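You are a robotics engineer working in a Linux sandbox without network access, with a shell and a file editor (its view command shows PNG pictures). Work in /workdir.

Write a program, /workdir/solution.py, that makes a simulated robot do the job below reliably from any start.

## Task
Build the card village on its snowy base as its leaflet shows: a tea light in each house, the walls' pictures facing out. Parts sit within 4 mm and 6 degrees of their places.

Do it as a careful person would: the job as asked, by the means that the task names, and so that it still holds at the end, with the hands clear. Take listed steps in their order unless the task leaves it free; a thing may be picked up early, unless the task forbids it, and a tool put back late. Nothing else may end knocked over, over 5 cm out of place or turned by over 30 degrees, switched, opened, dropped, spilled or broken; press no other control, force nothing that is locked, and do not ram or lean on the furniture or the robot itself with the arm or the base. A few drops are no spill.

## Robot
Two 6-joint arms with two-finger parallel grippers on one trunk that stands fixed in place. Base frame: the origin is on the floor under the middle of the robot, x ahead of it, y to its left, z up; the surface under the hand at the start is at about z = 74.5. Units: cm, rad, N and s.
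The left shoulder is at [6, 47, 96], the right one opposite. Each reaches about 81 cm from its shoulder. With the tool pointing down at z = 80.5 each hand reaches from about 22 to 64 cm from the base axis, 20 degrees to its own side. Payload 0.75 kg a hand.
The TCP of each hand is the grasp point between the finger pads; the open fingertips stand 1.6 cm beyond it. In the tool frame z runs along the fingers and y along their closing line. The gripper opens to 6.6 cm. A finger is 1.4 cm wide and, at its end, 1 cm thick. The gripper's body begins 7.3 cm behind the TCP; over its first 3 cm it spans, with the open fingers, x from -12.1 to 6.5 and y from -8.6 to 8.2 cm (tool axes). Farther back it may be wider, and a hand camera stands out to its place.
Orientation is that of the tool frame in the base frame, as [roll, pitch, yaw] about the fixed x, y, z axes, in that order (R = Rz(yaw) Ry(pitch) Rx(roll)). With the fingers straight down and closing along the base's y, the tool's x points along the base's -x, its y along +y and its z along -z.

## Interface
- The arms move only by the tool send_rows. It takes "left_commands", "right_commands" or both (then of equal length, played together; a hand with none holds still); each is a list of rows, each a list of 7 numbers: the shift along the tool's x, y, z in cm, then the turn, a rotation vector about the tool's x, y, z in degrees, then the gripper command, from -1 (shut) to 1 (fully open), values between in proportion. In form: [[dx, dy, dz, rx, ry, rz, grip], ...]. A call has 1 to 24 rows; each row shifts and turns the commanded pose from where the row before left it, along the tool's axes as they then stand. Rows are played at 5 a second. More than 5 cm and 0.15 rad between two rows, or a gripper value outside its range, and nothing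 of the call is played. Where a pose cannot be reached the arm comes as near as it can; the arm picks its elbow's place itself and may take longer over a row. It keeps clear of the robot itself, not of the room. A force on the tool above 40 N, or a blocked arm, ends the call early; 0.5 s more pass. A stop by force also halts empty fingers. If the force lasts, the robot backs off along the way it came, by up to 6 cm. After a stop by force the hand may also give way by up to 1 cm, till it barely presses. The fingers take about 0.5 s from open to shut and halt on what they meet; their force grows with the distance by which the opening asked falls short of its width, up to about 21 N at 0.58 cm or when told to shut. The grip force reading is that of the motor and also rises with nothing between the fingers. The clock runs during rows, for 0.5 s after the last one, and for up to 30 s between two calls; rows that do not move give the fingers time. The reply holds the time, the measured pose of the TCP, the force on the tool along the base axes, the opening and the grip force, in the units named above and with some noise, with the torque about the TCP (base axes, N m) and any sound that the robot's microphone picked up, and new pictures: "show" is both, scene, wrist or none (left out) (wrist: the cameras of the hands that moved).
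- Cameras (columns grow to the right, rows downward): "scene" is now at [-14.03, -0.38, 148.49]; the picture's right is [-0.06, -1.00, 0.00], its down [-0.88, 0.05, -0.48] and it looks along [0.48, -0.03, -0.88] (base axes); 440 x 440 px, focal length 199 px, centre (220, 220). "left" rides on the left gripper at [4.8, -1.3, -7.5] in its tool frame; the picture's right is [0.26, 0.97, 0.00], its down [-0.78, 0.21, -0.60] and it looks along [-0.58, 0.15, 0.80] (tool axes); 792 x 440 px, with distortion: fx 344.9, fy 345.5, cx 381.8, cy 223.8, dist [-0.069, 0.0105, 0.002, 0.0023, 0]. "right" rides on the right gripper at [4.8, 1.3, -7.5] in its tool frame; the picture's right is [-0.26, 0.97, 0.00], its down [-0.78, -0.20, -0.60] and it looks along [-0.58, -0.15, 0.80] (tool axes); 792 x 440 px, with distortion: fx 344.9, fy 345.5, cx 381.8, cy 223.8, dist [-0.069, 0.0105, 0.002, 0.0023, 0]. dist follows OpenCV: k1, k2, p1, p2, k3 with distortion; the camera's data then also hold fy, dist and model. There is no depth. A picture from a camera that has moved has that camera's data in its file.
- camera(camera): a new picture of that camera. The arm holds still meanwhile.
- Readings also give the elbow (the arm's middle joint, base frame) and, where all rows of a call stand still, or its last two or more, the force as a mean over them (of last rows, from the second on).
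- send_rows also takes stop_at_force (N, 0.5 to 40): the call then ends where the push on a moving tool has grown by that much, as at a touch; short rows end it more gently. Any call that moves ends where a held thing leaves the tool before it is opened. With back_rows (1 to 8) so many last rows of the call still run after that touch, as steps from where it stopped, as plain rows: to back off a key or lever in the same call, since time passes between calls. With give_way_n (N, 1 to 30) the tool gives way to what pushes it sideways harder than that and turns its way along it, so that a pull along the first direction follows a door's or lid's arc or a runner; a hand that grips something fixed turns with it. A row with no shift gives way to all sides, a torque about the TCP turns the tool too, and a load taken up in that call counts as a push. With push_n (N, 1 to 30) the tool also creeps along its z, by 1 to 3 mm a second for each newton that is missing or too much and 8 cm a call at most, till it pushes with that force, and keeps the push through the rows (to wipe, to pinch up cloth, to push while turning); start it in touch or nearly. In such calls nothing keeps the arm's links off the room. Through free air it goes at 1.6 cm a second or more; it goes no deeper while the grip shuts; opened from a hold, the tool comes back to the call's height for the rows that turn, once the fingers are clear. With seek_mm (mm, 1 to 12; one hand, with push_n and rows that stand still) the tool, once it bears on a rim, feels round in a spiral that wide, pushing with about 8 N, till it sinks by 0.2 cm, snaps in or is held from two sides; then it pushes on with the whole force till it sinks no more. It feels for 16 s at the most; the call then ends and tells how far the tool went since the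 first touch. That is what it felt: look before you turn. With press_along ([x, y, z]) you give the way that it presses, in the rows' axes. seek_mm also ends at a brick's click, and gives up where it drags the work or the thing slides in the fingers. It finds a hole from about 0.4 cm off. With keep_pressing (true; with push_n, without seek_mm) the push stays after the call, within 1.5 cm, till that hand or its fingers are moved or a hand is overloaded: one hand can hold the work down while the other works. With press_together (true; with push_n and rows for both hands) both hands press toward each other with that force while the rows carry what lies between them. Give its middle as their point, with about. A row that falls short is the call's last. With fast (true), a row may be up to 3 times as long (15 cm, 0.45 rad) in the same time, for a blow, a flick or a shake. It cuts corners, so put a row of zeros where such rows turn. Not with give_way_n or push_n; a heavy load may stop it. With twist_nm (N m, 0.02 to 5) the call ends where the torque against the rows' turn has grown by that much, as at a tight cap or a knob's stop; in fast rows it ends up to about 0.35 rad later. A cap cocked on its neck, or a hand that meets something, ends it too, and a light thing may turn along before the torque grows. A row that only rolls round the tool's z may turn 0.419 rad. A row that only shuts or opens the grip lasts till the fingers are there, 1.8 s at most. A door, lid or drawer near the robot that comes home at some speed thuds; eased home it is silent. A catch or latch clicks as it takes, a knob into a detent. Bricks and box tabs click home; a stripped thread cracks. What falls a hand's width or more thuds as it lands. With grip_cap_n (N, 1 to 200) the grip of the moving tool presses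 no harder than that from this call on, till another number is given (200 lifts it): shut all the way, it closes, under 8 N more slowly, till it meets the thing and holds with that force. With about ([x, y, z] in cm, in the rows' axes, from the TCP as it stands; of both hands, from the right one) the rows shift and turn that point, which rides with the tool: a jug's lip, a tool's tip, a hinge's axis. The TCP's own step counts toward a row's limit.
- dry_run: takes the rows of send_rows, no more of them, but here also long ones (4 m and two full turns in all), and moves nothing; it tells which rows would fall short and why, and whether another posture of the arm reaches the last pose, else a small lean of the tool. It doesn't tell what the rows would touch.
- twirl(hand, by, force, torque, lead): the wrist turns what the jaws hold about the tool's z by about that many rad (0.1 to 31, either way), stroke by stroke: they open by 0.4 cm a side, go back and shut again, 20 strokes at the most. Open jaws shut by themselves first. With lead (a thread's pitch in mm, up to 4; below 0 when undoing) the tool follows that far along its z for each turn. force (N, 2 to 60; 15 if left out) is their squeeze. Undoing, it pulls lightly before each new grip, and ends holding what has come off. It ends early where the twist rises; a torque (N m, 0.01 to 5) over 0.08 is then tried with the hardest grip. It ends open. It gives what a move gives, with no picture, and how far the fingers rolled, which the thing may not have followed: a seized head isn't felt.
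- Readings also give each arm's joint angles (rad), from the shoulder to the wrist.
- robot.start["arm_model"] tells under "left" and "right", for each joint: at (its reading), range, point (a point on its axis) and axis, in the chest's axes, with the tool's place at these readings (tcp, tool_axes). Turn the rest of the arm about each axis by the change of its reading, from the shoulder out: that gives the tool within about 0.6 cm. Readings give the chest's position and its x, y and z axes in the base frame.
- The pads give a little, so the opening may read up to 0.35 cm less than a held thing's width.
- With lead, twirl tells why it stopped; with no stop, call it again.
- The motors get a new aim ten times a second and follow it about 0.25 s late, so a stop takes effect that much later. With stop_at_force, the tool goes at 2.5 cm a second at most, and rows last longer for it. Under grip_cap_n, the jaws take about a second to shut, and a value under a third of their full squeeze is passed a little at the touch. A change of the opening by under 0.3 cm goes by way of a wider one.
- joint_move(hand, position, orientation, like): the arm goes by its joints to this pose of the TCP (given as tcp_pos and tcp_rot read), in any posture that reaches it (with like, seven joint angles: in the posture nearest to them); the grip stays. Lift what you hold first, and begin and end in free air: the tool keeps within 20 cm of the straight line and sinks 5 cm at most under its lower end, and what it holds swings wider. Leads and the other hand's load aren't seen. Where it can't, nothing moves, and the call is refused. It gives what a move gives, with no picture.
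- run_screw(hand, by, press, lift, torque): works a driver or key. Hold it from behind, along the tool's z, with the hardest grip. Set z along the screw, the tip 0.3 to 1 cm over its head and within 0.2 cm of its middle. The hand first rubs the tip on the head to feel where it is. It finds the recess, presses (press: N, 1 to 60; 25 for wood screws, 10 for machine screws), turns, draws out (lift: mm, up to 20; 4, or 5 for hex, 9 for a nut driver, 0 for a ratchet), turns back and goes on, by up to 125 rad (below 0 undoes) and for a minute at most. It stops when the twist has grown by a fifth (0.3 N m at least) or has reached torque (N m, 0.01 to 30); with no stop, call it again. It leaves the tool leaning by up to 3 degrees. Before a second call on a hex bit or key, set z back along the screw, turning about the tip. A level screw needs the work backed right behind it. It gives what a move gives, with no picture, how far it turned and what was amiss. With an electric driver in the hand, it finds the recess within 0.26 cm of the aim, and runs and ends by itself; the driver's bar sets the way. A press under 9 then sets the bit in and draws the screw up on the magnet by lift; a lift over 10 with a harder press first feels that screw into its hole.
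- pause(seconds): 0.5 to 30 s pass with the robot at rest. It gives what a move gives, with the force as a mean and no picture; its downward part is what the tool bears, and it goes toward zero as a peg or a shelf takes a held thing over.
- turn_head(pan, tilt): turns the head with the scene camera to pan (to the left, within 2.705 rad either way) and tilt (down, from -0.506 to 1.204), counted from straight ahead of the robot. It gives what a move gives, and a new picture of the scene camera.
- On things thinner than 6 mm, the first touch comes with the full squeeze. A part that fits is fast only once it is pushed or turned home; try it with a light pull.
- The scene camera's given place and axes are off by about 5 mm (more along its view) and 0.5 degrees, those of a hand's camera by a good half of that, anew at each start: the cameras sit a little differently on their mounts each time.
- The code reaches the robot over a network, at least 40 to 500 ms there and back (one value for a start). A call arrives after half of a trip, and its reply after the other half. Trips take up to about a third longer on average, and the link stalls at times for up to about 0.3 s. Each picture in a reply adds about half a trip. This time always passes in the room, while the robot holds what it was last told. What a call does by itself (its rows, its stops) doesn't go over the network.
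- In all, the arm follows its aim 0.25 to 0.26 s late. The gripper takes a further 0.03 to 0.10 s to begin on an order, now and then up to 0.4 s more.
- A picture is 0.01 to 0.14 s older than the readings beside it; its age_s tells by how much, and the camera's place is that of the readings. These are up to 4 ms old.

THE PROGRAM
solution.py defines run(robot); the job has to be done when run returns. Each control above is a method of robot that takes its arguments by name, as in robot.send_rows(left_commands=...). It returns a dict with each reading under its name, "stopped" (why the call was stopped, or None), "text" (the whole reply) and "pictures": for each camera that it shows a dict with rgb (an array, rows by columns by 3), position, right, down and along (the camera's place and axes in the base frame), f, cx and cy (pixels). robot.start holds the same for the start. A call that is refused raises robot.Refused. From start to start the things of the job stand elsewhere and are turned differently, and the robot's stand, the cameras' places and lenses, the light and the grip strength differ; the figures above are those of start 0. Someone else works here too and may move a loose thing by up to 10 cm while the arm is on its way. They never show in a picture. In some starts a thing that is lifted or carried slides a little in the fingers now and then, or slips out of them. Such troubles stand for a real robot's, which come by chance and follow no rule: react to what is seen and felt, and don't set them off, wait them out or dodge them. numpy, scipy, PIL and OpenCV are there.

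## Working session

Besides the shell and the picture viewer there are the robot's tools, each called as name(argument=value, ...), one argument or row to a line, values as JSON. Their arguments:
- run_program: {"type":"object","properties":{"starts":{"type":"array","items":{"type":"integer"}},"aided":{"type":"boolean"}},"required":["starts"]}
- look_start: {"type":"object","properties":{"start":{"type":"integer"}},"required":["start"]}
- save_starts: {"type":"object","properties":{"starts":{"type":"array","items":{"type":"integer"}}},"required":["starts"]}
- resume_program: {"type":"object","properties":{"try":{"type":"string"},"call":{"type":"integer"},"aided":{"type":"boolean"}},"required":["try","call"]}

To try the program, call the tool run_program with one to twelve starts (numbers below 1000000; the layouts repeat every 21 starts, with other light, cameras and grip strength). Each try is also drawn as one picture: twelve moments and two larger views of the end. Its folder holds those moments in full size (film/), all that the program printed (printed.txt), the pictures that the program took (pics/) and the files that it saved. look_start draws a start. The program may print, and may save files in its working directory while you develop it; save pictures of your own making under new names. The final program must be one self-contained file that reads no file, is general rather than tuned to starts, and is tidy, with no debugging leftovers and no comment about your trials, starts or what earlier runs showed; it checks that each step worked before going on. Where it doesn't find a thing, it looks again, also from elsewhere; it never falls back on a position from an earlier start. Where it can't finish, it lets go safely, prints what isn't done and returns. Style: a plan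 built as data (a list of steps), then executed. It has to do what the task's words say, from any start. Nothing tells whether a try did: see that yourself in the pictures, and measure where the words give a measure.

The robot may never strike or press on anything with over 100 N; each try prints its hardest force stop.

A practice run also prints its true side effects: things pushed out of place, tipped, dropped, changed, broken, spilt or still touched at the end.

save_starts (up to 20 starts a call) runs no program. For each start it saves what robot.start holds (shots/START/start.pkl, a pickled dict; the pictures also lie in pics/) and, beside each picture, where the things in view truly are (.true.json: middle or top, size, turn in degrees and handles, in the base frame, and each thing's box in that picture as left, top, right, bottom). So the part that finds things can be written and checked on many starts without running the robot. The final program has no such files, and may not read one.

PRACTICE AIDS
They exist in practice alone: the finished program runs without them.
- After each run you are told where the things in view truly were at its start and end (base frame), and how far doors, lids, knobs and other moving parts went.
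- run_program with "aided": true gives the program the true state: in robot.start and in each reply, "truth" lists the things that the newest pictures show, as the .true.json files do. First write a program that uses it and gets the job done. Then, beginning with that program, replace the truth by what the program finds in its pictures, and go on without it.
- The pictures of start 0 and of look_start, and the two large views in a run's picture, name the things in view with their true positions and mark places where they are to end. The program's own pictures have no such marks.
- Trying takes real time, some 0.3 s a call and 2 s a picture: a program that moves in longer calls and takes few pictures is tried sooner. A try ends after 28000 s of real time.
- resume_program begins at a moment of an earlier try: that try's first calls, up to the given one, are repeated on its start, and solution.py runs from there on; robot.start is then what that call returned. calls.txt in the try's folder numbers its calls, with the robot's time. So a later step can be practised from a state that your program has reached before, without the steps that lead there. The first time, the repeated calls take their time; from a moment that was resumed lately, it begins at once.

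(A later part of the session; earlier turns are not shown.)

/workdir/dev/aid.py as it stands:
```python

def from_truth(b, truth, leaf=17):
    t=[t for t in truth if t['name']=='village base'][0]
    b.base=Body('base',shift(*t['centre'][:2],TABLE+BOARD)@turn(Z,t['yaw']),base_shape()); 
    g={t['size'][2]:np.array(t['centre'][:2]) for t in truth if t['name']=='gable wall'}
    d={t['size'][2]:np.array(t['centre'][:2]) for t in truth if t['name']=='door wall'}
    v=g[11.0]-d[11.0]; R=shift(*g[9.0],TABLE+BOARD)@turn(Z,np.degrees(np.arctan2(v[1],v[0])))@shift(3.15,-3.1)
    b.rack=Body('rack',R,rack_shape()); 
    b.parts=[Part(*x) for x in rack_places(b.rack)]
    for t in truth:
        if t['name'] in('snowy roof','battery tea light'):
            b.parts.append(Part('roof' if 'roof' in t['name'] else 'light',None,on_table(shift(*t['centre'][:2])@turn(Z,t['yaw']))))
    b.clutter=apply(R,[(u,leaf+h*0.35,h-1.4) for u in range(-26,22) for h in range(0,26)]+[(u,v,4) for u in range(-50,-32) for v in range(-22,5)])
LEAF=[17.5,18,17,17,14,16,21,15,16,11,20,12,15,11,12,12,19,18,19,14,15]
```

```bash
cd /workdir && cat src/f_bench.py
```

```text
# ---------------------------------------------------------------- the bench: seeing and moving among the things

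ROBOT = np.vstack([box(LEDGE[:1], range(-60, 61), LEDGE[1:])]
                  + [shoulder(side) + box(range(-9, 10, 3), range(-9, 10, 3), range(-12, 7, 3)) for side in SIGN])
TABLETOP = box(range(27, 77, 3), range(-51, 52, 3), [TABLE + 1])
LOW, HIGH = TABLE + 5, TABLE + 13       # floors for travel: above the small things, wherever they are, and above all
Outlook = collections.namedtuple("Outlook", "worth arm q")


def headroom(points, floor):
    """How far points stay from a floor and from the robot's platform."""
    return min(points[:, 2].min() - floor, (points[:, ::2] - LEDGE).max(1).min())


def cloud(bodies):
    """Points all over some bodies, in the room."""
    return np.vstack([np.zeros((0, 3))] + [apply(body.pose, body.shape.dots) for body in bodies])


def strides(a, b):
    """Postures on the straight way from one to another, so close that no part of the arm moves far between them."""
    return np.linspace(a, b, int(abs(b - a) @ (50, 50, 45, 15, 25, 10) / 2.5) + 2)[1:]


class Bench:
    """Keeps track of the things on the table and moves the hands among them."""

    def __init__(self, robot):
        self.robot = robot
        self.arms = [Arm(robot, side) for side in SIGN]
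        self.lenses = dict(robot.start["pictures"])
        self.balance = dict.fromkeys(self.lenses, np.ones(3))
        self.dice = np.random.default_rng(0)
        self.base = self.rack = None
        self.parts, self.floor = [], HIGH
        self.clutter = self.litter = np.zeros((0, 3))       # other things: points on their outside, and on their feet
        self.views, self.latest = [], []        # the pictures of the last search, and of the last look
        self.doubted, self.trusted = [], []     # things that may have moved, and things just found where they were

    def other(self, arm):
        return self.arms[1 - self.arms.index(arm)]

    def by_distance(self, point):
        return sorted(self.arms, key=lambda arm: np.linalg.norm(shoulder(arm.side) - point))

    def holder(self, part):
        return next((arm for arm in self.arms if arm.held is part), None)

    @property
    def things(self):
        return [thing for thing in (self.base, self.rack) if thing] + self.parts

    @property
    def grounded(self):
        """The things that stand on the table itself."""
        return [self.base, self.rack] + [part for part in self.parts if part.place and not part.place.board]

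    def riders(self, thing):
        """A thing and all that stands on it."""
        return [thing] + [part for part in self.parts if part.place and part.place.board is thing]

    @property
    def slotted(self):
        """The cards that stand in the slots of the base."""
        return [part for part in self.parts if part.place and part.place.board is self.base and part.place.slot]

    def roofs_over(self, card):
        return [part for part in self.riders(self.base)[1:] if part.kind == "roof" and part.covers(card.pose[:3, 3], 0)]

    # ---- room to move

    def obstacles(self, *ignored):
        ignored += tuple(arm.held for arm in self.arms)
        return np.vstack([ROBOT, self.clutter, cloud(thing for thing in self.things if thing not in ignored)])

    def gauge(self, arm, ghosts=()):
        """A function that tells how much room an arm and its load have in a posture: all round, and above the floor."""
        other = self.other(arm)
        points = self.obstacles()
        neighbour = cloud(body for body in (other.hand, other.forearm, other.held, *ghosts) if body)

        def room(q):
            frames = arm.frames(q)
            moving = [(arm.hand.shape, frames[-1]), (arm.forearm.shape, frames[3])]
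            if arm.held:
                moving.append((arm.held.shape, frames[-1] @ arm.hold))
            corners = np.vstack([apply(pose, shape.corners) for shape, pose in moving])
            gaps = [min(shape.gap(pose, points), shape.gap(pose, neighbour) - 1.5) for shape, pose in moving]
            return np.array([min(*gaps, headroom(corners, TABLE)), corners[:, 2].min() - self.floor])
        return room

    def roomy(self, arm, pose, least):
        """The opening, from the least one up, that keeps the fingers farthest from everything on their way to a pose."""
        clouds = [self.clutter, self.litter] + [cloud([thing]) for thing in self.things]

        def risk(opening):
            hand = hand_shape(arm.side, opening)
            return sum(np.exp(-3 * hand.gap(pose @ shift(z=-back), points)) for points in clouds for back in (0, 2.5))
        return min(np.minimum(least + 0.4 * np.arange(6), OPEN).round(1), key=risk)

    def detour(self, arm, q, size):
        """A posture near another, mostly above it and toward the shoulder; None if the one drawn is out of reach."""
        pose = arm.tool(q)
        home = unit((shoulder(arm.side) - pose[:3, 3]) * (1, 1, 0))
        move = size * (self.dice.uniform(0.2, 1) * Z + self.dice.uniform(-0.1, 0.7) * home + self.dice.normal(0, 0.15, 3))
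        via = arm.posture(shift(*move) @ pose, 0.2)
        return via if via is not None and abs(via - q).max() < 2 else None

    def clear_way(self, arm, goal):
        """The postures between which an arm can go straight, to get to a goal. Ways are grown from both ends till they meet."""
        room = self.gauge(arm)
        ends = [(arm.tool(q), room(q) - 0.3) for q in (arm.q, goal)]

        def clear(a, b, care):
            for q in np.roll(strides(a, b)[::-1], 3, axis=0):
                wanted = [np.minimum(gaps, care ** 3 * gaps) + np.dot(apart(arm.tool(q), end), (1, 0.1)) * care ** 3 * np.array([0.2, 0.5])
                          for end, gaps in ends]
                if (room(q) < np.min(wanted, axis=0, initial=2.2 * care)).any():
                    return False
            return True
        if clear(arm.q, goal, 1):
            return [arm.q, goal]
        trees = [[arm.q]], [[goal]]
        for attempt in range(300):
            own, others, care = trees[attempt % 2], trees[1 - attempt % 2], 1 - attempt / 600
            way = own[self.dice.integers(len(own)) * (attempt % 6 > 3)]
            via = self.detour(arm, way[-1], self.dice.uniform(5, min(8 + attempt / 3, 20)))
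            if via is not None and clear(way[-1], via, care):
                own.append(way + [via])
                for other in others[:1] + others[1:][-3:]:
                    if clear(via, other[-1], care):
                        return (own[-1] + other[::-1])[::-1 if attempt % 2 else 1]
        raise NoWay(f"no clear way for the {arm.side} hand")

    def travel(self, arm, goal):
        """Takes an arm to a posture, starting and stopping gently."""
        arm.trim = np.eye(4)
        arm.anchor(arm.aim)
        arm.refresh()
        way = self.clear_way(arm, goal)
        stops = np.vstack([arm.q] + list(map(strides, way, way[1:])))
        times = (1 - np.cos(np.linspace(0, np.pi, int(len(stops) * 0.7) + 4)[1:])) / 2 * (len(stops) - 1)
        arm.follow(np.transpose([np.interp(times, range(len(stops)), column) for column in stops.T]))

    def watch(self, outlooks):
        """Goes to the best outlook that there is a way to; returns the arm that went."""
        for _, arm, q in sorted(outlooks, key=lambda outlook: -outlook.worth)[:4]:
            with contextlib.suppress(NoWay):
                self.travel(arm, q)
                return arm
        raise NoWay("there is no place to look from")

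    def park(self, arm):
        goal = arm.posture(shift(27, 33 * SIGN[arm.side], 104) @ turn(Z, -25 * SIGN[arm.side]) @ DOWN)
        if abs(goal - arm.q).max() > 0.15:
            self.travel(arm, goal)
        if not arm.held and arm.grip < OPEN:
            arm.jaws(OPEN)

    # ---- seeing

    def imagine(self, arm, q):
        """The view that an arm's camera has in a posture."""
        hand = Body(arm.hand.name, arm.tool(q), arm.hand.shape)
        others = [Body(b.name, b.pose, b.shape) for b in (self.other(arm).hand, self.other(arm).forearm)]
        return View(self.lenses[arm.side], hand, arm.mounting, self.balance[arm.side], [hand] + others)

    def shoot(self, *arms):
        """New pictures from hands that stand still."""
        reply = self.robot.send_rows(show="wrist", **{arm.side + "_commands": [arm.row(np.zeros(6))] for arm in arms})
        self.lenses.update(reply["pictures"])
        for arm in self.arms:
            arm.read(reply)
        return [self.imagine(arm, arm.q) for arm in arms]

    def viewpoints(self, arm, target, distances, elevations, count, ghosts=()):
        """Postures, well clear of everything, from which an arm's camera looks at a point."""
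        draws = self.dice.uniform(*np.transpose([(0, 360), elevations, (0, 360), distances]), (4000, 4))
        cameras = np.tile(shift(*target), (len(draws), 1, 1))
        cameras[:, :3, :3] = Rotation.from_euler("ZYZ", draws[:, :3] + (0, 90, 0), degrees=True).as_matrix()
        cameras[:, :3, 3] -= cameras[:, :3, 2] * draws[:, 3:]
        q, ease = arm.postures(cameras @ turn(X, -16) @ inverse(arm.mounting))
        room = self.gauge(arm, ghosts)
        easy = q[(ease > 0.45) & (abs(q[:, 3]) < 1.7) & (abs(q[:, 5]) < 2.6)][:8 * count]
        return list(itertools.islice((posture for posture in easy if (room(posture) > (2.4, 0)).all()), count))

    def rebalance(self, view, name, points, colour):
        """Sets a camera's colour balance by points that mostly have a known colour."""
        points = points[view.sees(points, self.parts)]
        if len(points) >= 5:
            seen = np.percentile(view.colours(view.pixels(points)[None])[0], 60, axis=0)
            view.balance = self.balance[name] = view.balance * colour / seen
            del view.image

    def whiten(self, view, name):
        spots = self.base.shape.patches
        self.rebalance(view, name, apply(self.base.pose, spots[(spots[:, 6:9] == WHITE).all(1), :3]), WHITE)

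    def calibrate(self, arm, wanted=6):
        """Looks at the base from several sides, to learn where the arm truly is at its readings."""
        known = np.diag(Arm.DOUBT ** -2.0)
        arm.errors, arm.sightings = 0 * Arm.DOUBT, []
        for _ in range(2 * wanted):
            if len(arm.sightings) >= wanted:
                return
            first = not arm.sightings
            places = self.viewpoints(arm, self.base.pose[:3, 3] + (2, 3 * SIGN[arm.side], 0),
                                     (30, 36) if first else (22, 34), (55, 85) if first else (35, 85), 40)
            gains = []
            for q in places:
                J = np.c_[jacobian(arm.side, q), adjoint(inverse(arm.tool(q)) @ shift(*shoulder(arm.side))), adjoint(arm.mounting)]
                gains.append(J.T @ (J / spread(0.06, 0.12)[:, None] ** 2))
            best = int(np.argmax([np.linalg.slogdet(known + gain)[1] for gain in gains]))
            self.travel(arm, places[best])
            view, = self.shoot(arm)
            guess = view.body.pose
            if first:
                self.rebalance(view, arm.side, TABLETOP, WOOD)
            across, down = slide(view, self.things, self.parts, 64 if len(arm.sightings) < 2 else 24) / view.focal
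            view.body.pose = view.pose @ spin([down, -across, 0]) @ inverse(view.mounting)
            ties = [Tie(view.body, guess, (1.5, 6))] + [self.tie(thing, 0.5) for thing in self.things if thing is not self.base]
            sets, _ = fit([view], self.things, self.things, ties, (16, 10, 6, 4, 2.5, 1.5))
            good, total = support(sets, self.base)
            self.note("calibrate", arm.side, good, total, apart(guess, view.body.pose), sets=sets)
            if good > max(150, 0.5 * total):
                self.whiten(view, arm.side)
                known = known + gains[best]
                self.views.append(view)
                arm.sightings.append((arm.q, view.pose))
                misfit = arm.calibrate()
                self.note("misfit", misfit)
                if misfit > 0.4:
                    break
        raise Trouble(f"the {arm.side} camera does not find the base where it was")

    def tie(self, thing, doubt):
        """What is known of where a thing stands before a picture is taken."""
        place = thing.place
        if place and place.board:
            return Tie(thing, place.offset @ turn(X, thing.lean), (0.08, 0.03, 0.05, 1.5, 0.3, 0.3), place.board)
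        if thing.toppled:
            slope = np.cross(Y * np.sign(thing.pose[2, 1]), thing.pose[2, :3])
            pose, tilt = (thing.pose @ spin(slope), 0.05) if np.linalg.norm(slope) < 4 * DEG else (thing.pose, 12 * doubt)
            low = min(apply(pose, thing.shape.corners), key=lambda corner: corner[2])
            level = TABLE + BOARD * (self.base.covers(low, 0) or self.rack.covers(low, 0))
            return Tie(thing, shift(z=level - low[2]) @ pose, (doubt, doubt, 0.02, tilt, tilt, 12 * doubt),
                       frame=inverse(pose) @ shift(*low))
        return Tie(thing, shift(*thing.pose[:2, 3], TABLE + thing.foot) @ turn(Z, yaw(thing.pose)),
                   (doubt, doubt, 0.02, 0.05, 0.05, doubt * (12 if place else 3)))

    def note(self, *words, sets=None):
        pass

    def doubt(self, sets):
        """Marks the things that the pictures should show, but don't."""
        for thing in self.grounded:
            good, total = support(sets, *self.riders(thing))
            if good < 0.2 * total - 6 and thing not in self.trusted and (thing is not self.rack or self.riders(thing)[1:]):
                self.note("doubted", thing.name, good, total)
                self.doubted.append(thing)

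    def sight_lean(self, card):
        """A card rests in its slot upright or leaning either way; notes which, if the last pictures tell clearly."""
        trials, pose = [], card.pose
        top = EAVES[card.colour] - 0.5 if self.roofs_over(card) else np.inf      # a roof's edges pass for a gable's
        for lean in (-LEAN, 0, LEAN):
            card.pose = card.place.pose @ turn(X, lean)
            sets, _ = fit(self.latest, [card], self.things, [Tie(card, card.pose, (0.08, 0.04, 0.03, 0.6, 0.2, 0.3))], (3, 1.5))
            evidence = sum(edges.weight @ ((abs(edges.errors()[0]) < 1) & (edges.rows[:, 2] < top)) for edges in sets)
            trials.append((evidence, between(card.place.pose, card.pose)[3] / DEG, card.pose))
        best, lean, seen = max(trials, key=lambda trial: trial[0])
        if best > 10 + 1.8 * max((evidence for evidence, other, _ in trials if abs(other - lean) > 2), default=0):
            card.lean, card.sure, pose = lean, True, seen
        card.pose = pose

    def adjust(self, arms, things):
        """Corrects some hands, their loads and some things by the last pictures."""
        hands = {arm: view.body for arm, view in zip(arms, self.latest)}
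        ties = [Tie(hand, hand.pose, (0.12, 0.2)) for hand in hands.values()]
        for thing in things:
            arm = self.holder(thing)
            if arm:
                ties.append(Tie(thing, arm.hold if arm in hands else thing.pose, (0.3, 0.1, 0.3, 1.5, 3, 1.5), hands.get(arm)))
            else:
                ties.append(self.tie(thing, 0.15))
        sets, _ = fit(self.latest, things, things, ties, (8, 5, 3, 1.5))
        for arm, hand in hands.items():
            arm.trim = hand.pose @ inverse(arm.hand.pose) @ arm.trim
        for arm in self.arms:
            if arm.held:
                arm.hold = inverse(arm.tool(arm.q)) @ arm.held.pose
            arm.refresh()
        for part in self.grounded[2:]:
            part.place = on_table(part.pose)
        return sets

    def look(self, *arms):
        """Takes pictures and learns from them; returns the edges that they show."""
        self.rack.shape = rack_shape(tuple((*place.offset[:2, 3], kind) for kind, _, place in rack_places(self.rack)
                                           if all(apart(place.pose, part.pose)[0] > 2 for part in self.parts)))
        self.latest = self.shoot(*arms)
        things = [thing for thing in self.things if not any(thing in self.riders(other) for other in self.doubted)]
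        sets, leans = self.adjust(arms, things), {card: card.lean for card in self.slotted if card in things}
        for card in leans:
            self.sight_lean(card)
        if any(abs(card.lean - lean) > 2 for card, lean in leans.items()):
            sets = self.adjust(arms, things)
        self.doubt(sets)
        self.note("leans", *(f"{card.name.replace(' ', '-')}:{card.lean:.1f}{'' if card.sure else '?'}" for card in self.slotted))
        return sets

    def outlooks(self, arm, part, poses, ghosts=()):
        """Postures from which an arm's camera sees a part at some poses, past the ghosts of the other hand, each with its worth."""
        places, middle = [], apply(poses[-1], part.shape.corners.mean(0) * 0.6)
        for distances in ((17, 26), (24, 34), (32, 44), (42, 60)):
            if len(places) < 25:
                places += self.viewpoints(arm, middle, distances, (15, 65), 35, ghosts)
        edges = part.shape.edges[::3]
        points, normals = np.vstack([apply(pose, edges[:, :3]) for pose in poses]), edges[:, 6:9] @ poses[-1][:3, :3].T
        contrast = np.where(likeness(edges[:, 9:12], np.array(KRAFT)) > 0.3, 0.35, 1)
        marks = np.vstack([apply(b.pose, b.shape.edges[::16, :3]) for b in self.things if b is not part])
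        marks = marks[np.linalg.norm(marks - middle, axis=1) < 16]
        blockers = [b for b in self.parts + list(ghosts[:1]) if b is not part]

        def worth(q):
            view = self.imagine(arm, q)
            view.arms = view.arms[:1 if ghosts else 3]
            seen, known = (view.sees(p, blockers, 15) for p in (points, marks))
            rays = (view.pose[:3, 3] - points).reshape(len(poses), -1, 3)
            slant = np.sin(2 * np.arccos(np.clip((unit(rays) * normals).sum(-1), 0, 1)))
            shown = (seen.reshape(slant.shape) * slant * contrast / np.linalg.norm(rays, axis=-1)).sum(1)
            return np.sqrt(shown).sum() ** 2 * min(known.sum() + 5, 30) / (1 + 0.05 * abs(q - arm.q).sum())
        return [Outlook(worth(q), arm, q) for q in places]
```

```bash
cd /workdir && cat src/i_build.py
```

```text
# ---------------------------------------------------------------- taking and placing parts

AIM = {"light": (0.07, 0.07, 0.35, 1.5, 1.5, 6), "roof": (0.15, 0.12, 0.22, 1.5, 1.5, 1.5), "tall": (0.12, 0.12, 0.35, 1.2, 1.2, 2)}
AIM_CARD = (0.15, 0.08, 0.35, 1.2, 1.2, 1.2)


class Builder(Surveyor):
    """Takes parts up, sets them down and checks each step in its pictures."""

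    errand = ()     # the places between which a part was last carried

    def go(self, arm, pose):
        arm.trim = np.eye(4)
        q = arm.posture(pose, 0.15)
        if q is None:
            raise NoWay(f"the {arm.side} hand does not reach there")
        self.travel(arm, q)

    @contextlib.contextmanager
    def attempt(self, arm, pose):
        """Remembers the pose that a hand was making for, if that goes wrong."""
        try:
            yield
        except Trouble:
            if not self.doubted:
                self.mishaps.append((arm, pose))
            raise

    def stir(self, pose):
        """Takes the cards near a pose to have been touched."""
        for card in self.slotted:
            card.sure &= np.linalg.norm((card.pose - pose)[:2, 3]) > 7.5

    def reach_round(self, part, arm, grip, place):
        """Brings the open fingers round a part."""
        self.park(self.other(arm))
        part.lean *= np.sign(place.pose[:3, 0] @ part.pose[:3, 0])
        part.place, part.pose = place, place.pose @ turn(X, part.lean)
        arm.jaws(self.roomy(arm, place.pose @ grip.pose, grip.width + SPARE))
        self.go(arm, place.pose @ grip.pose @ shift(z=-BACK))
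        sets = self.look(arm)
        if not place.board and self.resight(part, sets, shift(*part.pose[:3, 3]), (0.7, 0.7, 0, 0, 0, 8)):
            self.stand(part, part.pose)
            self.doubted = [thing for thing in self.doubted if thing is not part]
            sets = self.look(arm)
        self.note("before", part.name, support(sets, part), arm.grip, sets=sets)
        if not (sighted(sets, part) or place.board and sighted(sets, *self.riders(place.board))):
            self.doubted = list(dict.fromkeys([place.board or part] + self.doubted))
        if self.doubted:
            raise Trouble(f"the {self.doubted[0].name} is not where it was")
        arm.line(part.place.pose @ grip.pose)

    def grasp(self, part, arm, grip, place):
        """Shuts a hand on a part."""
        self.reach_round(part, arm, grip, place)
        try:
            if arm.settle(part.place.pose @ grip.pose, np.eye(4), (0.2, 0.1, 0.25, 0.8, 2, 0.8)) > 3:
                raise Trouble(f"the fingers do not get round the {part.name}")
            arm.jaws(0)
            self.note("shut", arm.opening, between(part.place.pose @ grip.pose, arm.hand.pose) / spread(1, 1))
            if abs(arm.opening - grip.width + 0.07) > 0.12 + 0.15 * grip.width:
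                if place.board:
                    self.suspect(part, place)
                raise Trouble(f"the fingers missed the {part.name}")
        except Trouble:
            self.let_go(arm, grip.width)
            raise

    def lift(self, arm, place):
        """Draws a held part up from its place, and shakes it loose where it jams."""
        for stop in place.stops[::-1]:
            for _ in range(4):
                arm.line(place.above(stop) @ inverse(arm.hold))
                self.note("lifted", between(place.above(stop), arm.held.pose) / spread(1, 1), arm.strain)
                if (arm.held.pose - place.pose)[2, 3] > stop - 1.1:
                    break
                arm.wriggle()
            else:
                raise Trouble(f"the {arm.held.name} does not come free")
        self.stir(place.pose)

    def take(self, part, leg):
        arm = leg.arm
        with self.attempt(arm, leg.pick.place.pose @ leg.grip.pose):
            self.grasp(part, arm, leg.grip, leg.pick.place)
            place, part.place, part.job, part.lean = part.place, None, None, 0.0
            arm.held, arm.hold = part, inverse(leg.grip.pose)
            self.lift(arm, place)

    def pinch(self, card, arm, grip, lean):
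        """Closes the fingers loosely round a card in its slot, such that it is left at a lean."""
        goal, wide = card.place.pose @ shift(y=-lean * DEG * grip[2, 3]) @ grip, arm.grip
        for _ in range(3):
            left = arm.settle(goal, np.eye(4), (0.4, 0.06, 0.4, 1.2, 3, 1.5))
            if left > 3:
                return
            arm.jaws(CARD + 0.2 + 0.045 * abs(lean))
            off = between(goal, arm.hand.pose)[1]
            self.note("pinched", card.name, lean, left, between(goal, arm.hand.pose) / spread(1, 1), arm.opening)
            arm.jaws(wide)
            card.lean, card.pose = lean, card.place.pose @ turn(X, lean)
            if abs(off) < 0.13:
                return

    def open_up(self, arm, width):
        if arm.strain > 0.6:
            arm.relax()
        arm.jaws(self.roomy(arm, arm.hand.pose, width + SPARE))
        arm.held = None

    def back_off(self, arm):
        self.stir(arm.hand.pose)
        poses = [arm.hand.pose @ shift(z=-back) for back in np.linspace(BACK, 0, 6)]
        arm.line(max(poses, key=lambda pose: arm.posture(pose, 0.15) is not None))

    def let_go(self, arm, width):
        self.open_up(arm, width)
        self.back_off(arm)

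    def check_load(self, arm, eye, place):
        """Sees how a part lies in the fingers, and where its place is; tells whether the part was seen well."""
        part, sets = arm.held, self.look(arm, eye)
        if self.resight(part, sets, arm.hand.pose, (0.6, 0, 0.6, 0, 10, 0)):
            arm.hold = inverse(arm.hand.pose) @ part.pose
            sets = self.look(arm, eye)
        self.note("load", [support([s], part) for s in sets], arm.opening, sets=sets)
        if place.board in self.doubted:
            raise Trouble(f"the {place.board.name} is not where it was")
        if arm.opening < 0.1 or belied(sets, part):
            raise Trouble(f"the {part.name} is not seen in the fingers")
        return sighted(sets, part)

    def insert(self, arm, eye, place, aim):
        """Lines a held part up with the mouth of its place and lowers it home, in several tries if need be."""
        part, bias, home = arm.held, np.zeros(2), max(0.3 if place.slot else 0.2, place.mouth - 1)

        def off():
            return between(place.pose, part.pose)[:3]
        for _ in range(8):
            left = arm.settle(place.pose @ shift(*bias, place.mouth + 0.1), arm.hold, aim, HOVER - 0.1)
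            self.note("settled", left, between(place.pose, part.pose) / spread(1, 1))
            arm.sink(off()[2] - place.mouth + 0.35, upright=False)
            self.note("plunged", between(place.pose, part.pose) / spread(1, 1), arm.strain)
            if off()[2] < place.mouth - 0.15 or (abs(off()[:2]) < np.multiply(aim[:2], 2.2)).all():
                if off()[2] > 1.5:
                    arm.line(place.above(0.8) @ inverse(arm.hold))
                    self.note("slid", between(place.pose, part.pose) / spread(1, 1), arm.strain)
                arm.sink(np.clip(off()[2] + 0.1, 0.1, 1))
                self.note("sunk", between(place.pose, part.pose) / spread(1, 1), arm.strain)
                if off()[2] > home / 2 + 0.05:
                    arm.wriggle()
                    self.note("wriggled", between(place.pose, part.pose) / spread(1, 1), arm.strain)
                self.check_load(arm, eye, place)
                self.note("in", between(place.pose, part.pose) / spread(1, 1))
                if off()[2] < home:
                    return
            bias = np.clip(bias - 0.2 * off()[:2], -0.15, 0.15)
            arm.line(place.above(place.mouth + HOVER + 0.2) @ inverse(arm.hold))
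            self.check_load(arm, eye, place)
        raise Trouble(f"the {part.name} does not go in")

    def lower(self, arm, eye, place):
        """Takes a held part down to its place, or back up if that fails. A roof stops just short, so as not to drag the walls."""
        aim = AIM.get(arm.held.kind, AIM_CARD)
        try:
            for stop in place.stops[1:]:
                arm.line(place.above(stop) @ inverse(arm.hold))
                self.note("way", between(place.above(stop), arm.held.pose) / spread(1, 1), arm.strain)
                if arm.settle(place.above(stop), arm.hold, (0.12, 0.15, 0.4, 1.5, 1.5, 2)) > 4:
                    raise Trouble(f"the {arm.held.name} is held up on its way down")
            if len(place.stops) > 1:
                self.check_load(arm, eye, place)
            if place.mouth:
                arm.line(place.above(place.mouth + HOVER) @ inverse(arm.hold))
                self.note("way", between(place.above(place.mouth + HOVER), arm.held.pose) / spread(1, 1), arm.strain)
                self.insert(arm, eye, place, aim)
            elif arm.settle(place.above(0.35), arm.hold, aim) > 2:
                raise Trouble(f"the {arm.held.name} does not come down on its place")
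            self.note("down", between(place.pose, arm.held.pose) / spread(1, 1), arm.strain)
        except Trouble:
            for stop in place.stops[::-1]:
                if stop > between(place.pose, arm.held.pose)[2]:
                    arm.line(place.above(stop) @ inverse(arm.hold))
            self.stir(place.pose)
            raise

    def put(self, part, leg, lean=None):
        """Sets a held part down, and leaves it at a lean if one is given."""
        arm, eye, place = leg.arm, self.other(leg.arm), leg.put.place
        with self.attempt(arm, place.pose @ leg.grip.pose):
            poses = [place.above(height) for height in (place.stops[0], place.mouth + HOVER)]
            hands = [pose @ inverse(arm.hold) for pose in (*poses[::-1], place.pose)]
            self.park(eye)
            self.go(arm, hands[1])
            ghosts = [Body("", hand, arm.hand.shape) for hand in hands + [hands[2] @ shift(z=-BACK)]]
            self.watch(self.outlooks(eye, part, poses, ghosts))
            if not self.check_load(arm, eye, place):
                raise Trouble(f"the {part.name} is hard to see in the fingers")
            self.note("hover", between(poses[0], part.pose) / spread(1, 1), "hold", between(inverse(leg.grip.pose), arm.hold) / spread(1, 1))
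            if np.greater(apart(leg.grip.pose, inverse(arm.hold)), (1, 6)).any():
                raise Trouble(f"the {part.name} has slid in the fingers")
            self.lower(arm, eye, place)
            self.open_up(arm, leg.grip.width)
            part.place, part.pose, part.toppled = place, place.pose, part.toppled and not place.board
            if lean is not None and leg.grip.width < 1:
                self.pinch(part, arm, inverse(arm.hold), lean)
            self.back_off(arm)
            self.check_placed(part, self.look(arm, eye))

    def carry(self, part, legs, lean=None):
        for leg in legs:
            self.note("LEG", part.name, leg.arm.side, between(DOWN, leg.grip.pose) / spread(1, 1))
            self.errand = [visit.place for visit in (leg.pick, leg.put) if visit.place]
            if part.place:
                self.take(part, leg)
            self.put(part, leg, lean if leg is legs[-1] else None)
            self.trusted = []

    def deliver(self, part, job):
        legs = self.route(part, job.place)[1]
        if not legs:
            raise NoWay(f"no hand can take the {part.name} to its place")
        self.carry(part, legs, job.lean)
        part.job = job
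        self.note("DONE", job.house, job.kind)

    def set_aside(self, part, *ghosts):
        """Stands a part at the free place that is easiest to get to, clear of some ghosts."""
        legs = self.route(part, *self.stations(part, *ghosts))[1]
        if not legs:
            raise NoWay(f"there is no place for the {part.name}")
        self.carry(part, legs)

    def clear_round(self, part):
        """Sets aside another part that keeps the hands from taking this one up, if there is one."""
        for other in self.parts:
            picks = self.picks(part, other) if other.place and not other.job else {}
            if picks:
                arm, index = min(picks, key=lambda key: picks[key].price)
                pose = picks[arm, index].place.pose @ part.grips[index].pose
                return self.set_aside(other, *(Body("", pose @ shift(z=-back), hand_shape(arm.side, OPEN)) for back in (0, 2, BACK)))

    def lay_down(self, part):
        """Lets go of a held part just above the bare table."""
        arm = self.holder(part)
        room = self.gauge(arm)
        for spot, angle in itertools.product(self.clearings(part), range(0, 360, 45)):
            pose = spot.above(0.5 + part.foot) @ turn(Z, angle) @ inverse(arm.hold)
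            if all(q is not None and room(q)[0] > 0.3 for q in map(arm.posture, (pose, shift(z=BACK) @ pose))):
                self.go(arm, shift(z=BACK) @ pose)
                arm.line(pose)
                self.stand(part, part.pose)
                return self.let_go(arm, arm.opening)

    def recover(self):
        """Notes where a part that has left the fingers may be: at the places that it was between, or on what was below."""
        for arm in self.arms:
            if arm.held and arm.opening < 0.1:
                part, arm.held = arm.held, None
                below = shift(*part.pose[:2, 3], TABLE + BOARD) @ turn(Z, yaw(part.pose))
                places = [place for place in self.errand if place.board and apart(place.pose, below)[0] < 8]
                places += [Place(board, inverse(board.pose) @ below, mouth=0.3) for board in (self.base, self.rack)
                           if part.kind in LOOSE and board.covers(below[:3, 3], 0)]
                self.stand(part, self.suspect(part, *places))
                self.trusted.append(part)

    def tidy(self):
        """Stands the cards that have fallen over in free slots."""
        with contextlib.suppress(NoWay):
            while any(part.toppled for part in self.parts):
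                self.set_aside(max(self.parts, key=lambda part: (bool(self.holder(part)), part.toppled)))

    def plumb(self, card, lean):
        """Leaves a card that stands in the base at another lean."""
        choices = [grip._replace(width=CARD + 0.16 * grip.pose[2, 3]) for grip in card.grips]
        visits = self.visits(card, Place(self.base, card.place.offset, card.place.slot, stops=()), choices, self.obstacles(card))
        if not visits:
            raise NoWay(f"no hand can set the {card.name} straight")
        arm, index = min(visits, key=lambda key: visits[key].price + 0.5 * choices[key[1]].price - 0.3 * choices[key[1]].pose[2, 3])
        grip, place = choices[index], card.place.moved(inverse(card.place.offset) @ visits[arm, index].place.offset)
        self.note("PLUMB", card.name, arm.side, card.lean, lean, between(DOWN, grip.pose) / spread(1, 1))
        with self.attempt(arm, place.pose @ grip.pose):
            self.reach_round(card, arm, grip, place)
            self.pinch(card, arm, grip.pose, lean)
            self.back_off(arm)
            self.note("plumbed", sets=self.look(arm))

    def tow(self, goal):
        """Draws the rack a little way over the table, by a low card that lies in line with the table's drag."""
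        for part in self.in_the_way(goal):
            self.set_aside(part, Body("", shift(x=-1) @ goal, self.rack.shape))
        change, feet = goal @ inverse(self.rack.pose), apply(self.rack.pose, box(range(-24, 25, 4), (-4, 4), [0]))
        drag, offers = unit(apply(change, feet) - feet), []
        for card in self.riders(self.rack)[1:]:
            choices, twist = card.grips, abs(np.cross(feet - card.pose[:3, 3], drag)[:, 2].mean())
            for (arm, index), visit in self.visits(card, card.place, choices, self.obstacles(card), onward=change).items():
                grip = choices[index]
                price = visit.price + grip.price + 0.15 * twist + 0.1 * (grip.pose[2, 3] + 5 * (card.kind == "tall"))
                offers.append((price, card, arm, grip, visit.place))
        if not offers:
            raise NoWay("no hand can draw the rack")
        _, card, arm, grip, place = min(offers, key=lambda offer: offer[0])
        self.note("TOW", card.name, arm.side, between(self.rack.pose, goal) / spread(1, 1))
        with self.attempt(arm, place.pose @ grip.pose):
            self.grasp(card, arm, grip, place)
            start = arm.hand.pose
            try:
                arm.line(goal @ inverse(self.rack.pose) @ start, 0.3)
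                left = arm.settle(goal @ inverse(self.rack.pose) @ start, np.eye(4), (0.3, 0.3, 0.3, 2.5, 2.5, 1.5), effort=3)
                self.note("drawn", left, arm.strain)
            finally:
                moved = arm.hand.pose @ inverse(start) @ self.rack.pose
                pivot = apply(moved, place.offset[:3, 3])[:2]
                self.stand(self.rack, shift(*pivot, TABLE + BOARD) @ turn(Z, yaw(moved)) @ shift(*-place.offset[:2, 3]))
                self.doubted.append(self.rack)
                self.let_go(arm, CARD)
        self.track()
        self.note("towed", between(goal, self.rack.pose) / spread(1, 1))
```

```bash
cd /workdir && ls runs | tail -12; ls runs/028_start154 | head -30; ls runs/028_start154 | wc -l; cat dev/mk.sh; cat dev/e17.py; cat dev/ev.py
```

```text
026_start143
026_start145
026_start148
027_start143
028_start147
028_start149
028_start150
028_start151
028_start154
028_start157
028_start158
028_start164
calls.txt
film
film.png
log.pkl
look0012.pkl
look0017.pkl
look0021.pkl
look0026.pkl
look0031.pkl
look0035.pkl
look0039.pkl
look0043.pkl
look0047.pkl
look0055.pkl
look0061.pkl
look0066.pkl
look0070.pkl
look0075.pkl
look0079.pkl
look0083.pkl
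look0087.pkl
look0091.pkl
look0098.pkl
look0110.pkl
look0115.pkl
look0118.pkl
look0126.pkl
look0140.pkl
look0145.pkl
look0148.pkl
281
#!/bin/bash
cd /workdir; cat src/*.py dev/harness.py dev/aid.py dev/$1.py > solution.py; python -m py_compile solution.py && echo ok

_run=run; _init=Foreman.__init__; B=[]
def _i(self,*a): _init(self,*a); B.append(self)
Foreman.__init__=_i
_deliver=Builder.deliver
def deliver(self,*a): _deliver(self,*a); self.views=[]
Builder.deliver=deliver
_survey=Surveyor.survey
def survey(self): _survey(self); keep(self,'survey.pkl')
Surveyor.survey=survey
_note=Bench.note
def note2(self,*w,**k):
    _note(self,*w,**k)
    if w[0]=='TROUBLE': say(''.join('  @'+f.name for f in traceback.extract_tb(w[1].__traceback__))); keep(self,f'trouble{self.robot.n:04d}.pkl')
Bench.note=note2
def run(robot):
    robot=Spy(robot)
    try: _run(robot)
    except Exception as e:
        say(traceback.format_exc()); print(repr(e)); keep(B[0],'crash.pkl')
    finally: dump(B[0])
# events only
import sys,re
for run in sys.argv[1:]:
    L=open(f'runs/{run}/notes.txt').read().split('\n'); out=[]
    cnt=lambda k: sum(len(l.split())>1 and l.split()[1]==k for l in L)
    print('==',run,{k:cnt(k) for k in ('LEG','plunged','wriggled','PLUMB','examined','TOW')},'blind',sum('examined' in l and int(re.search(r'\[(\d+)',l).group(1))<20 for l in L))
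    for l in L:
        w=l.split()
        if len(w)<2: continue
        if w[0]=='!' or 'Error' in l or w[1] in ('TROUBLE','towed','found','doubted','fallen') or w[0].startswith('@') or w[1]=='resight' and not re.search(r'\[-?0.00 -?0.00 -?0.00 -?0.00',l): print('  ',l.strip().replace('@work  @advance  ','').replace('@deliver  @deliver  ','')[:150])
        if w[1] in('way','lifted','sunk','plunged','wriggled','down','drawn') and float(w[-1])>1.5: print('   strain',l[:100])
    print('  ',[l for l in L if ' leans ' in l][-1][:250].replace('window','w').replace('red-','r').replace('blue-','b'))
```

```bash
cd /workdir && cat src/h_survey.py
```

```text
# ---------------------------------------------------------------- finding the things

SEARCH = {"base": (1.5, range(0, 360, 8), 0.2), "rack": (1.5, range(0, 360, 5), 0.09),      # pitch, turns, least merit
          "roof": (1.5, range(0, 180, 15), 0.3), "light": (1.0, [0], 0.3)}


class Surveyor(Router):
    """Finds the things on the table, and finds them again when they have moved."""

    def __init__(self, robot):
        super().__init__(robot)
        self.relief = None
        self.suspects = {}      # parts that may have fallen: the places where they may be, and where to search otherwise

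    def overlook(self, pan):
        """A new view from the head."""
        picture = self.robot.turn_head(pan=pan, tilt=1.0)["pictures"]["scene"]
        pose = shift(*picture["position"])
        pose[:3, :3] = Rotation.from_matrix(np.transpose([picture[axis] for axis in ("right", "down", "along")])).as_matrix()
        arms = [Body(b.name, b.pose, b.shape) for arm in self.arms for b in (arm.hand, arm.forearm)]
        return View(picture, Body("head", pose), np.eye(4), self.balance["scene"], arms)

    def guesses(self, thing, views, spots, others, unturned):
        """Likely poses among some spots for a thing on the table, each rated against the least that will do."""
        pitch, yaws, least = SEARCH.get(thing.name, (1.2, range(0, 360, 20), 0.4))
        if unturned:
            pitch, yaws = 0.7, yaw(thing.pose) + np.arange(-6, 7, 2)
        grid = box(*(np.arange(low - 2, high + 2, pitch) for low, high in zip(spots.min(0)[:2], spots.max(0)[:2])), [TABLE])
        for other in others:
            grid = grid[~other.covers(grid, 0.5)]
        poses = steps(np.array([[*spot, 0, 0, angle * DEG] for spot in grid for angle in yaws]))
        tilts = (-88, -55, -25, 0, 25, 55) if thing.toppled else (0,)
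        poses = np.vstack([poses @ turn(X, tilt) @ shift(z=thing.foot) for tilt in tilts])
        pitches = spread(pitch, 15) if thing.toppled else spread(pitch, pitch, 0, 0, 0, np.ptp(yaws[:2]))
        found = [(rating / least, pose) for rating, pose in hunt(views, self.riders(thing), poses, pitches, others)]
        return found + [(rating / 0.45, pose) for rating, pose in (trace(views[-1], thing, spots) if thing.toppled else ())]

    def find(self, thing, views, spots, unturned=False):
        """Searches pictures for a thing that is on the table among some spots; tells whether it was found."""
        riders, finds = self.riders(thing), [(0, thing.pose)]
        others = [other for other in self.things if other not in riders]
        for rating, pose in self.guesses(thing, views, spots, others, unturned):
            self.stand(thing, pose)
            for reaches in ((12, 8, 6), (6, 4, 2.5, 1.5))[not thing.toppled:]:
                sets, _ = fit(views, riders, riders + others, [self.tie(body, 1) for body in riders], reaches)
            good, total = support(sets, *riders)
            self.note("candidate", thing.name, rating, good, total, thing.pose[:3, 3], thing.pose[2, :3])
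            if good > 30 and rating * good / total > 1:
                finds.append((rating * good * good / total, thing.pose))
        self.stand(thing, max(finds, key=lambda find: find[0])[1])
        return len(finds) > 1

    def scan(self, arm, spots):
        """Adds a view from where an arm's camera sees most of those spots that have been seen least."""
        def seen(view):
            return view.sees(spots, self.parts, 10) * np.minimum(35 / np.linalg.norm(spots - view.pose[:3, 3], axis=1), 1) ** 2
        need = 0.25 ** sum(map(seen, self.views), np.zeros(len(spots)))
        odds = need * np.exp(-np.linalg.norm(spots - shoulder(arm.side), axis=1) / 20)
        places = [q for target in self.dice.choice(spots, 5, p=odds / odds.sum())
                  for q in self.viewpoints(arm, target, (24, 44), (45, 90), 10)]
        self.watch([Outlook(need @ seen(self.imagine(arm, q)), arm, q) for q in places])
        self.look(arm)
        self.views += self.latest

    def find_boards(self):
        """Finds the base and the rack from the head; returns the view that shows them."""
        for pan in (0.0, 0.4, -0.4):
            self.base, self.rack, self.parts = Body("base", np.eye(4), base_shape()), None, []
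            view = self.overlook(pan)
            self.rebalance(view, "scene", TABLETOP, WOOD)
            if self.find(self.base, [view], TABLETOP):
                self.whiten(view, "scene")
                self.rack = Body("rack", np.eye(4), rack_shape())
                self.parts = [Part(*card) for card in rack_places(self.rack)]
                if self.find(self.rack, [view], TABLETOP):
                    return view
        raise Trouble("the base and the rack are not in sight")

    def chart(self, views):
        """Brings the map of what else stands about up to date with some views."""
        for view in views:
            self.relief.carve(view, self.parts)
        for thing in self.grounded:
            self.relief.omit(thing)
        self.clutter, self.litter = self.relief.surface(0.4 * self.nerve), self.relief.feet(0.4 * self.nerve)

    def survey(self):
        """Finds everything, calibrates both arms and maps what else stands about."""
        for arm in self.arms:
            self.park(arm)
        self.relief, missing = Relief(), list(LOOSE)
        self.views, self.doubted = [self.find_boards()], []
        spots = TABLETOP[self.rack.covers(TABLETOP, 28) & (abs(TABLETOP[:, 1] - self.rack.pose[1, 3]) < 42)]
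        self.chart(self.views)
        for arm in self.arms:
            self.calibrate(arm)
            self.chart(self.views)
            for _ in range(3):
                self.scan(arm, spots)
                self.chart(self.latest)
            self.park(arm)
        for arm in self.arms * 3:
            for kind in missing[:]:
                part = Part(kind, None, on_table(np.eye(4)))
                if self.find(part, self.views, spots):
                    self.parts.append(part)
                    missing.remove(kind)
            if not missing:
                self.rack_home, self.first_places = self.rack.pose, [part.place for part in self.grounded[2:]]
                self.floor = LOW
                return self.chart([])
            self.scan(arm, spots)
            self.chart(self.latest)
            self.park(arm)
        raise Trouble(f"a {missing[0]} is not to be found")

    def look_round(self, part):
        """Maps what stands near a part more closely."""
        spots = self.clutter[np.linalg.norm(self.clutter - part.pose[:3, 3] - 8 * Z, axis=1) < 15]
        self.views = []
        for arm in self.by_distance(part.pose[:3, 3])[:1] * 3 * bool(len(spots)):
            with contextlib.suppress(NoWay):
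                self.park(self.other(arm))
                self.scan(arm, spots)
        self.chart(self.views)

    def search(self, thing):
        """Looks for a thing on the table, ever farther from where it was."""
        before, self.views = thing.pose, []
        marks = np.array([body.pose[:3, 3] for body in self.riders(thing) if len(body.shape.patches)])
        near, far = self.by_distance(marks.mean(0))
        for count, arm in enumerate((near, near, far) * 5):
            radius = max(14, 3.5 * count)
            spots = TABLETOP[np.linalg.norm(TABLETOP - before[:3, 3], axis=1) < radius]
            sights = TABLETOP[(np.linalg.norm(TABLETOP[:, None] - marks, axis=-1) < radius - 2).any(1)]
            with contextlib.suppress(NoWay):
                if len(spots) and len(sights):
                    self.park(self.other(arm))
                    self.scan(arm, sights)
                    if any(self.find(thing, self.views, spots, unturned) for unturned in (True, False)[count > 3 or thing.toppled:]):
                        break
        else:
            raise Hopeless(f"the {thing.name} is not to be found")
        self.note("found", thing.name, between(before, thing.pose) / spread(1, 1), thing.pose[:3, 3], thing.pose[2, :3])
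        self.doubted.remove(thing)
        self.trusted.append(thing)
        for part in self.riders(thing)[1:]:
            if apart(before, thing.pose)[0] > 1 and set(self.roofs_over(part)) <= {part}:
                self.suspect(part, part.place)

    def suspect(self, part, *places):
        """Notes that a part is at one of some places, or else has fallen; returns the pose to search from then."""
        fall = shift(*part.pose[:2, 3], TABLE + part.foot)
        self.suspects[part] = places, fall
        return fall

    def track(self):
        """Finds again whatever may have been moved or may have fallen."""
        while self.doubted or self.suspects:
            self.floor = HIGH if self.doubted else LOW
            if self.doubted:
                self.search(self.doubted[0])
                continue
            part, (places, fall) = self.suspects.popitem()
            if not any(self.rests_at(part, place) for place in places):
                part.job, part.lean, part.toppled = None, 0.0, part.kind not in LOOSE
                self.stand(part, fall)
                self.doubted.append(part)
                raise Trouble(f"the {part.name} has fallen")
        self.floor = LOW

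    def rests_at(self, part, place):
        """Tells whether a part is at or near a place on a board, for all that two looks show."""
        for again in (False, True):
            part.place, part.pose = place, place.pose @ turn(X, part.lean)
            sets = self.examine(part, again)
            if self.check_placed(part, sets) or not belied(sets, part) or place.board in self.doubted:
                return True
        return False

    def check_placed(self, part, sets):
        """Tells whether pictures show a part at its place. If it sits askew there, that is noted as a trouble."""
        place, middle = part.place, shift(*part.shape.corners.mean(0))
        self.note("placed", support(sets, part), between(place.pose, part.pose) / spread(1, 1), sets=sets)
        seen = self.resight(part, sets, place.pose, (0.5, 0.4, 0.4, 6, 5, 5)) or sighted(sets, part)
        lean = np.clip(between(place.pose, part.pose)[3] / DEG, -LEAN, LEAN) if place.slot else 0
        if seen and place.board and np.greater(apart(place.pose @ turn(X, lean) @ middle, part.pose @ middle), (0.33, 4.5)).any():
            part.place, part.job, part.lean = place.moved(inverse(place.pose) @ part.pose), None, 0.0
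            raise Trouble(f"the {part.name} sits askew")
        return seen

    def examine(self, part, again=False):
        """Looks at a part with the free hand that can see it best; if again, then from somewhere else."""
        for arm in self.arms:
            if arm.held or again:
                self.park(arm)
        eyes = [view.pose[:3, 3] for view in self.latest if again]
        outlooks = [outlook for arm in self.arms if not arm.held for outlook in self.outlooks(arm, part, [part.pose])]
        sets = self.look(self.watch([outlook for outlook in outlooks if all(
            np.linalg.norm((outlook.arm.tool(outlook.q) @ outlook.arm.mounting)[:3, 3] - eye) > 8 for eye in eyes)]))
        self.note("examined", part.name, support(sets, part), sets=sets)
        return sets

    def resight(self, part, sets, pivot, sizes):
        """If pictures confirm little of a part, tries other poses about a pivot; tells whether one fits clearly better."""
        good, total = support(sets, part)
        before = best = part.pose
        if good < 0.5 * total:
            bar = 1.3 * good + 30
            for move in steps(self.dice.normal(0, 1, (30, 6)) * spread(*sizes) * np.linspace(0, 1.3, 30)[:, None]):
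                part.pose = pivot @ move @ inverse(pivot) @ before
                trial, _ = fit(self.latest, [part], self.things, [Tie(part, part.pose, (0.2, 2))], (12, 6, 3, 1.5))
                found, shown = support(trial, part)
                if found > max(bar, 0.5 * shown):
                    bar, best = found, part.pose
            self.note("resight", part.name, good, total, bar, between(before, best) / spread(1, 1))
        part.pose = best
        return best is not before
```

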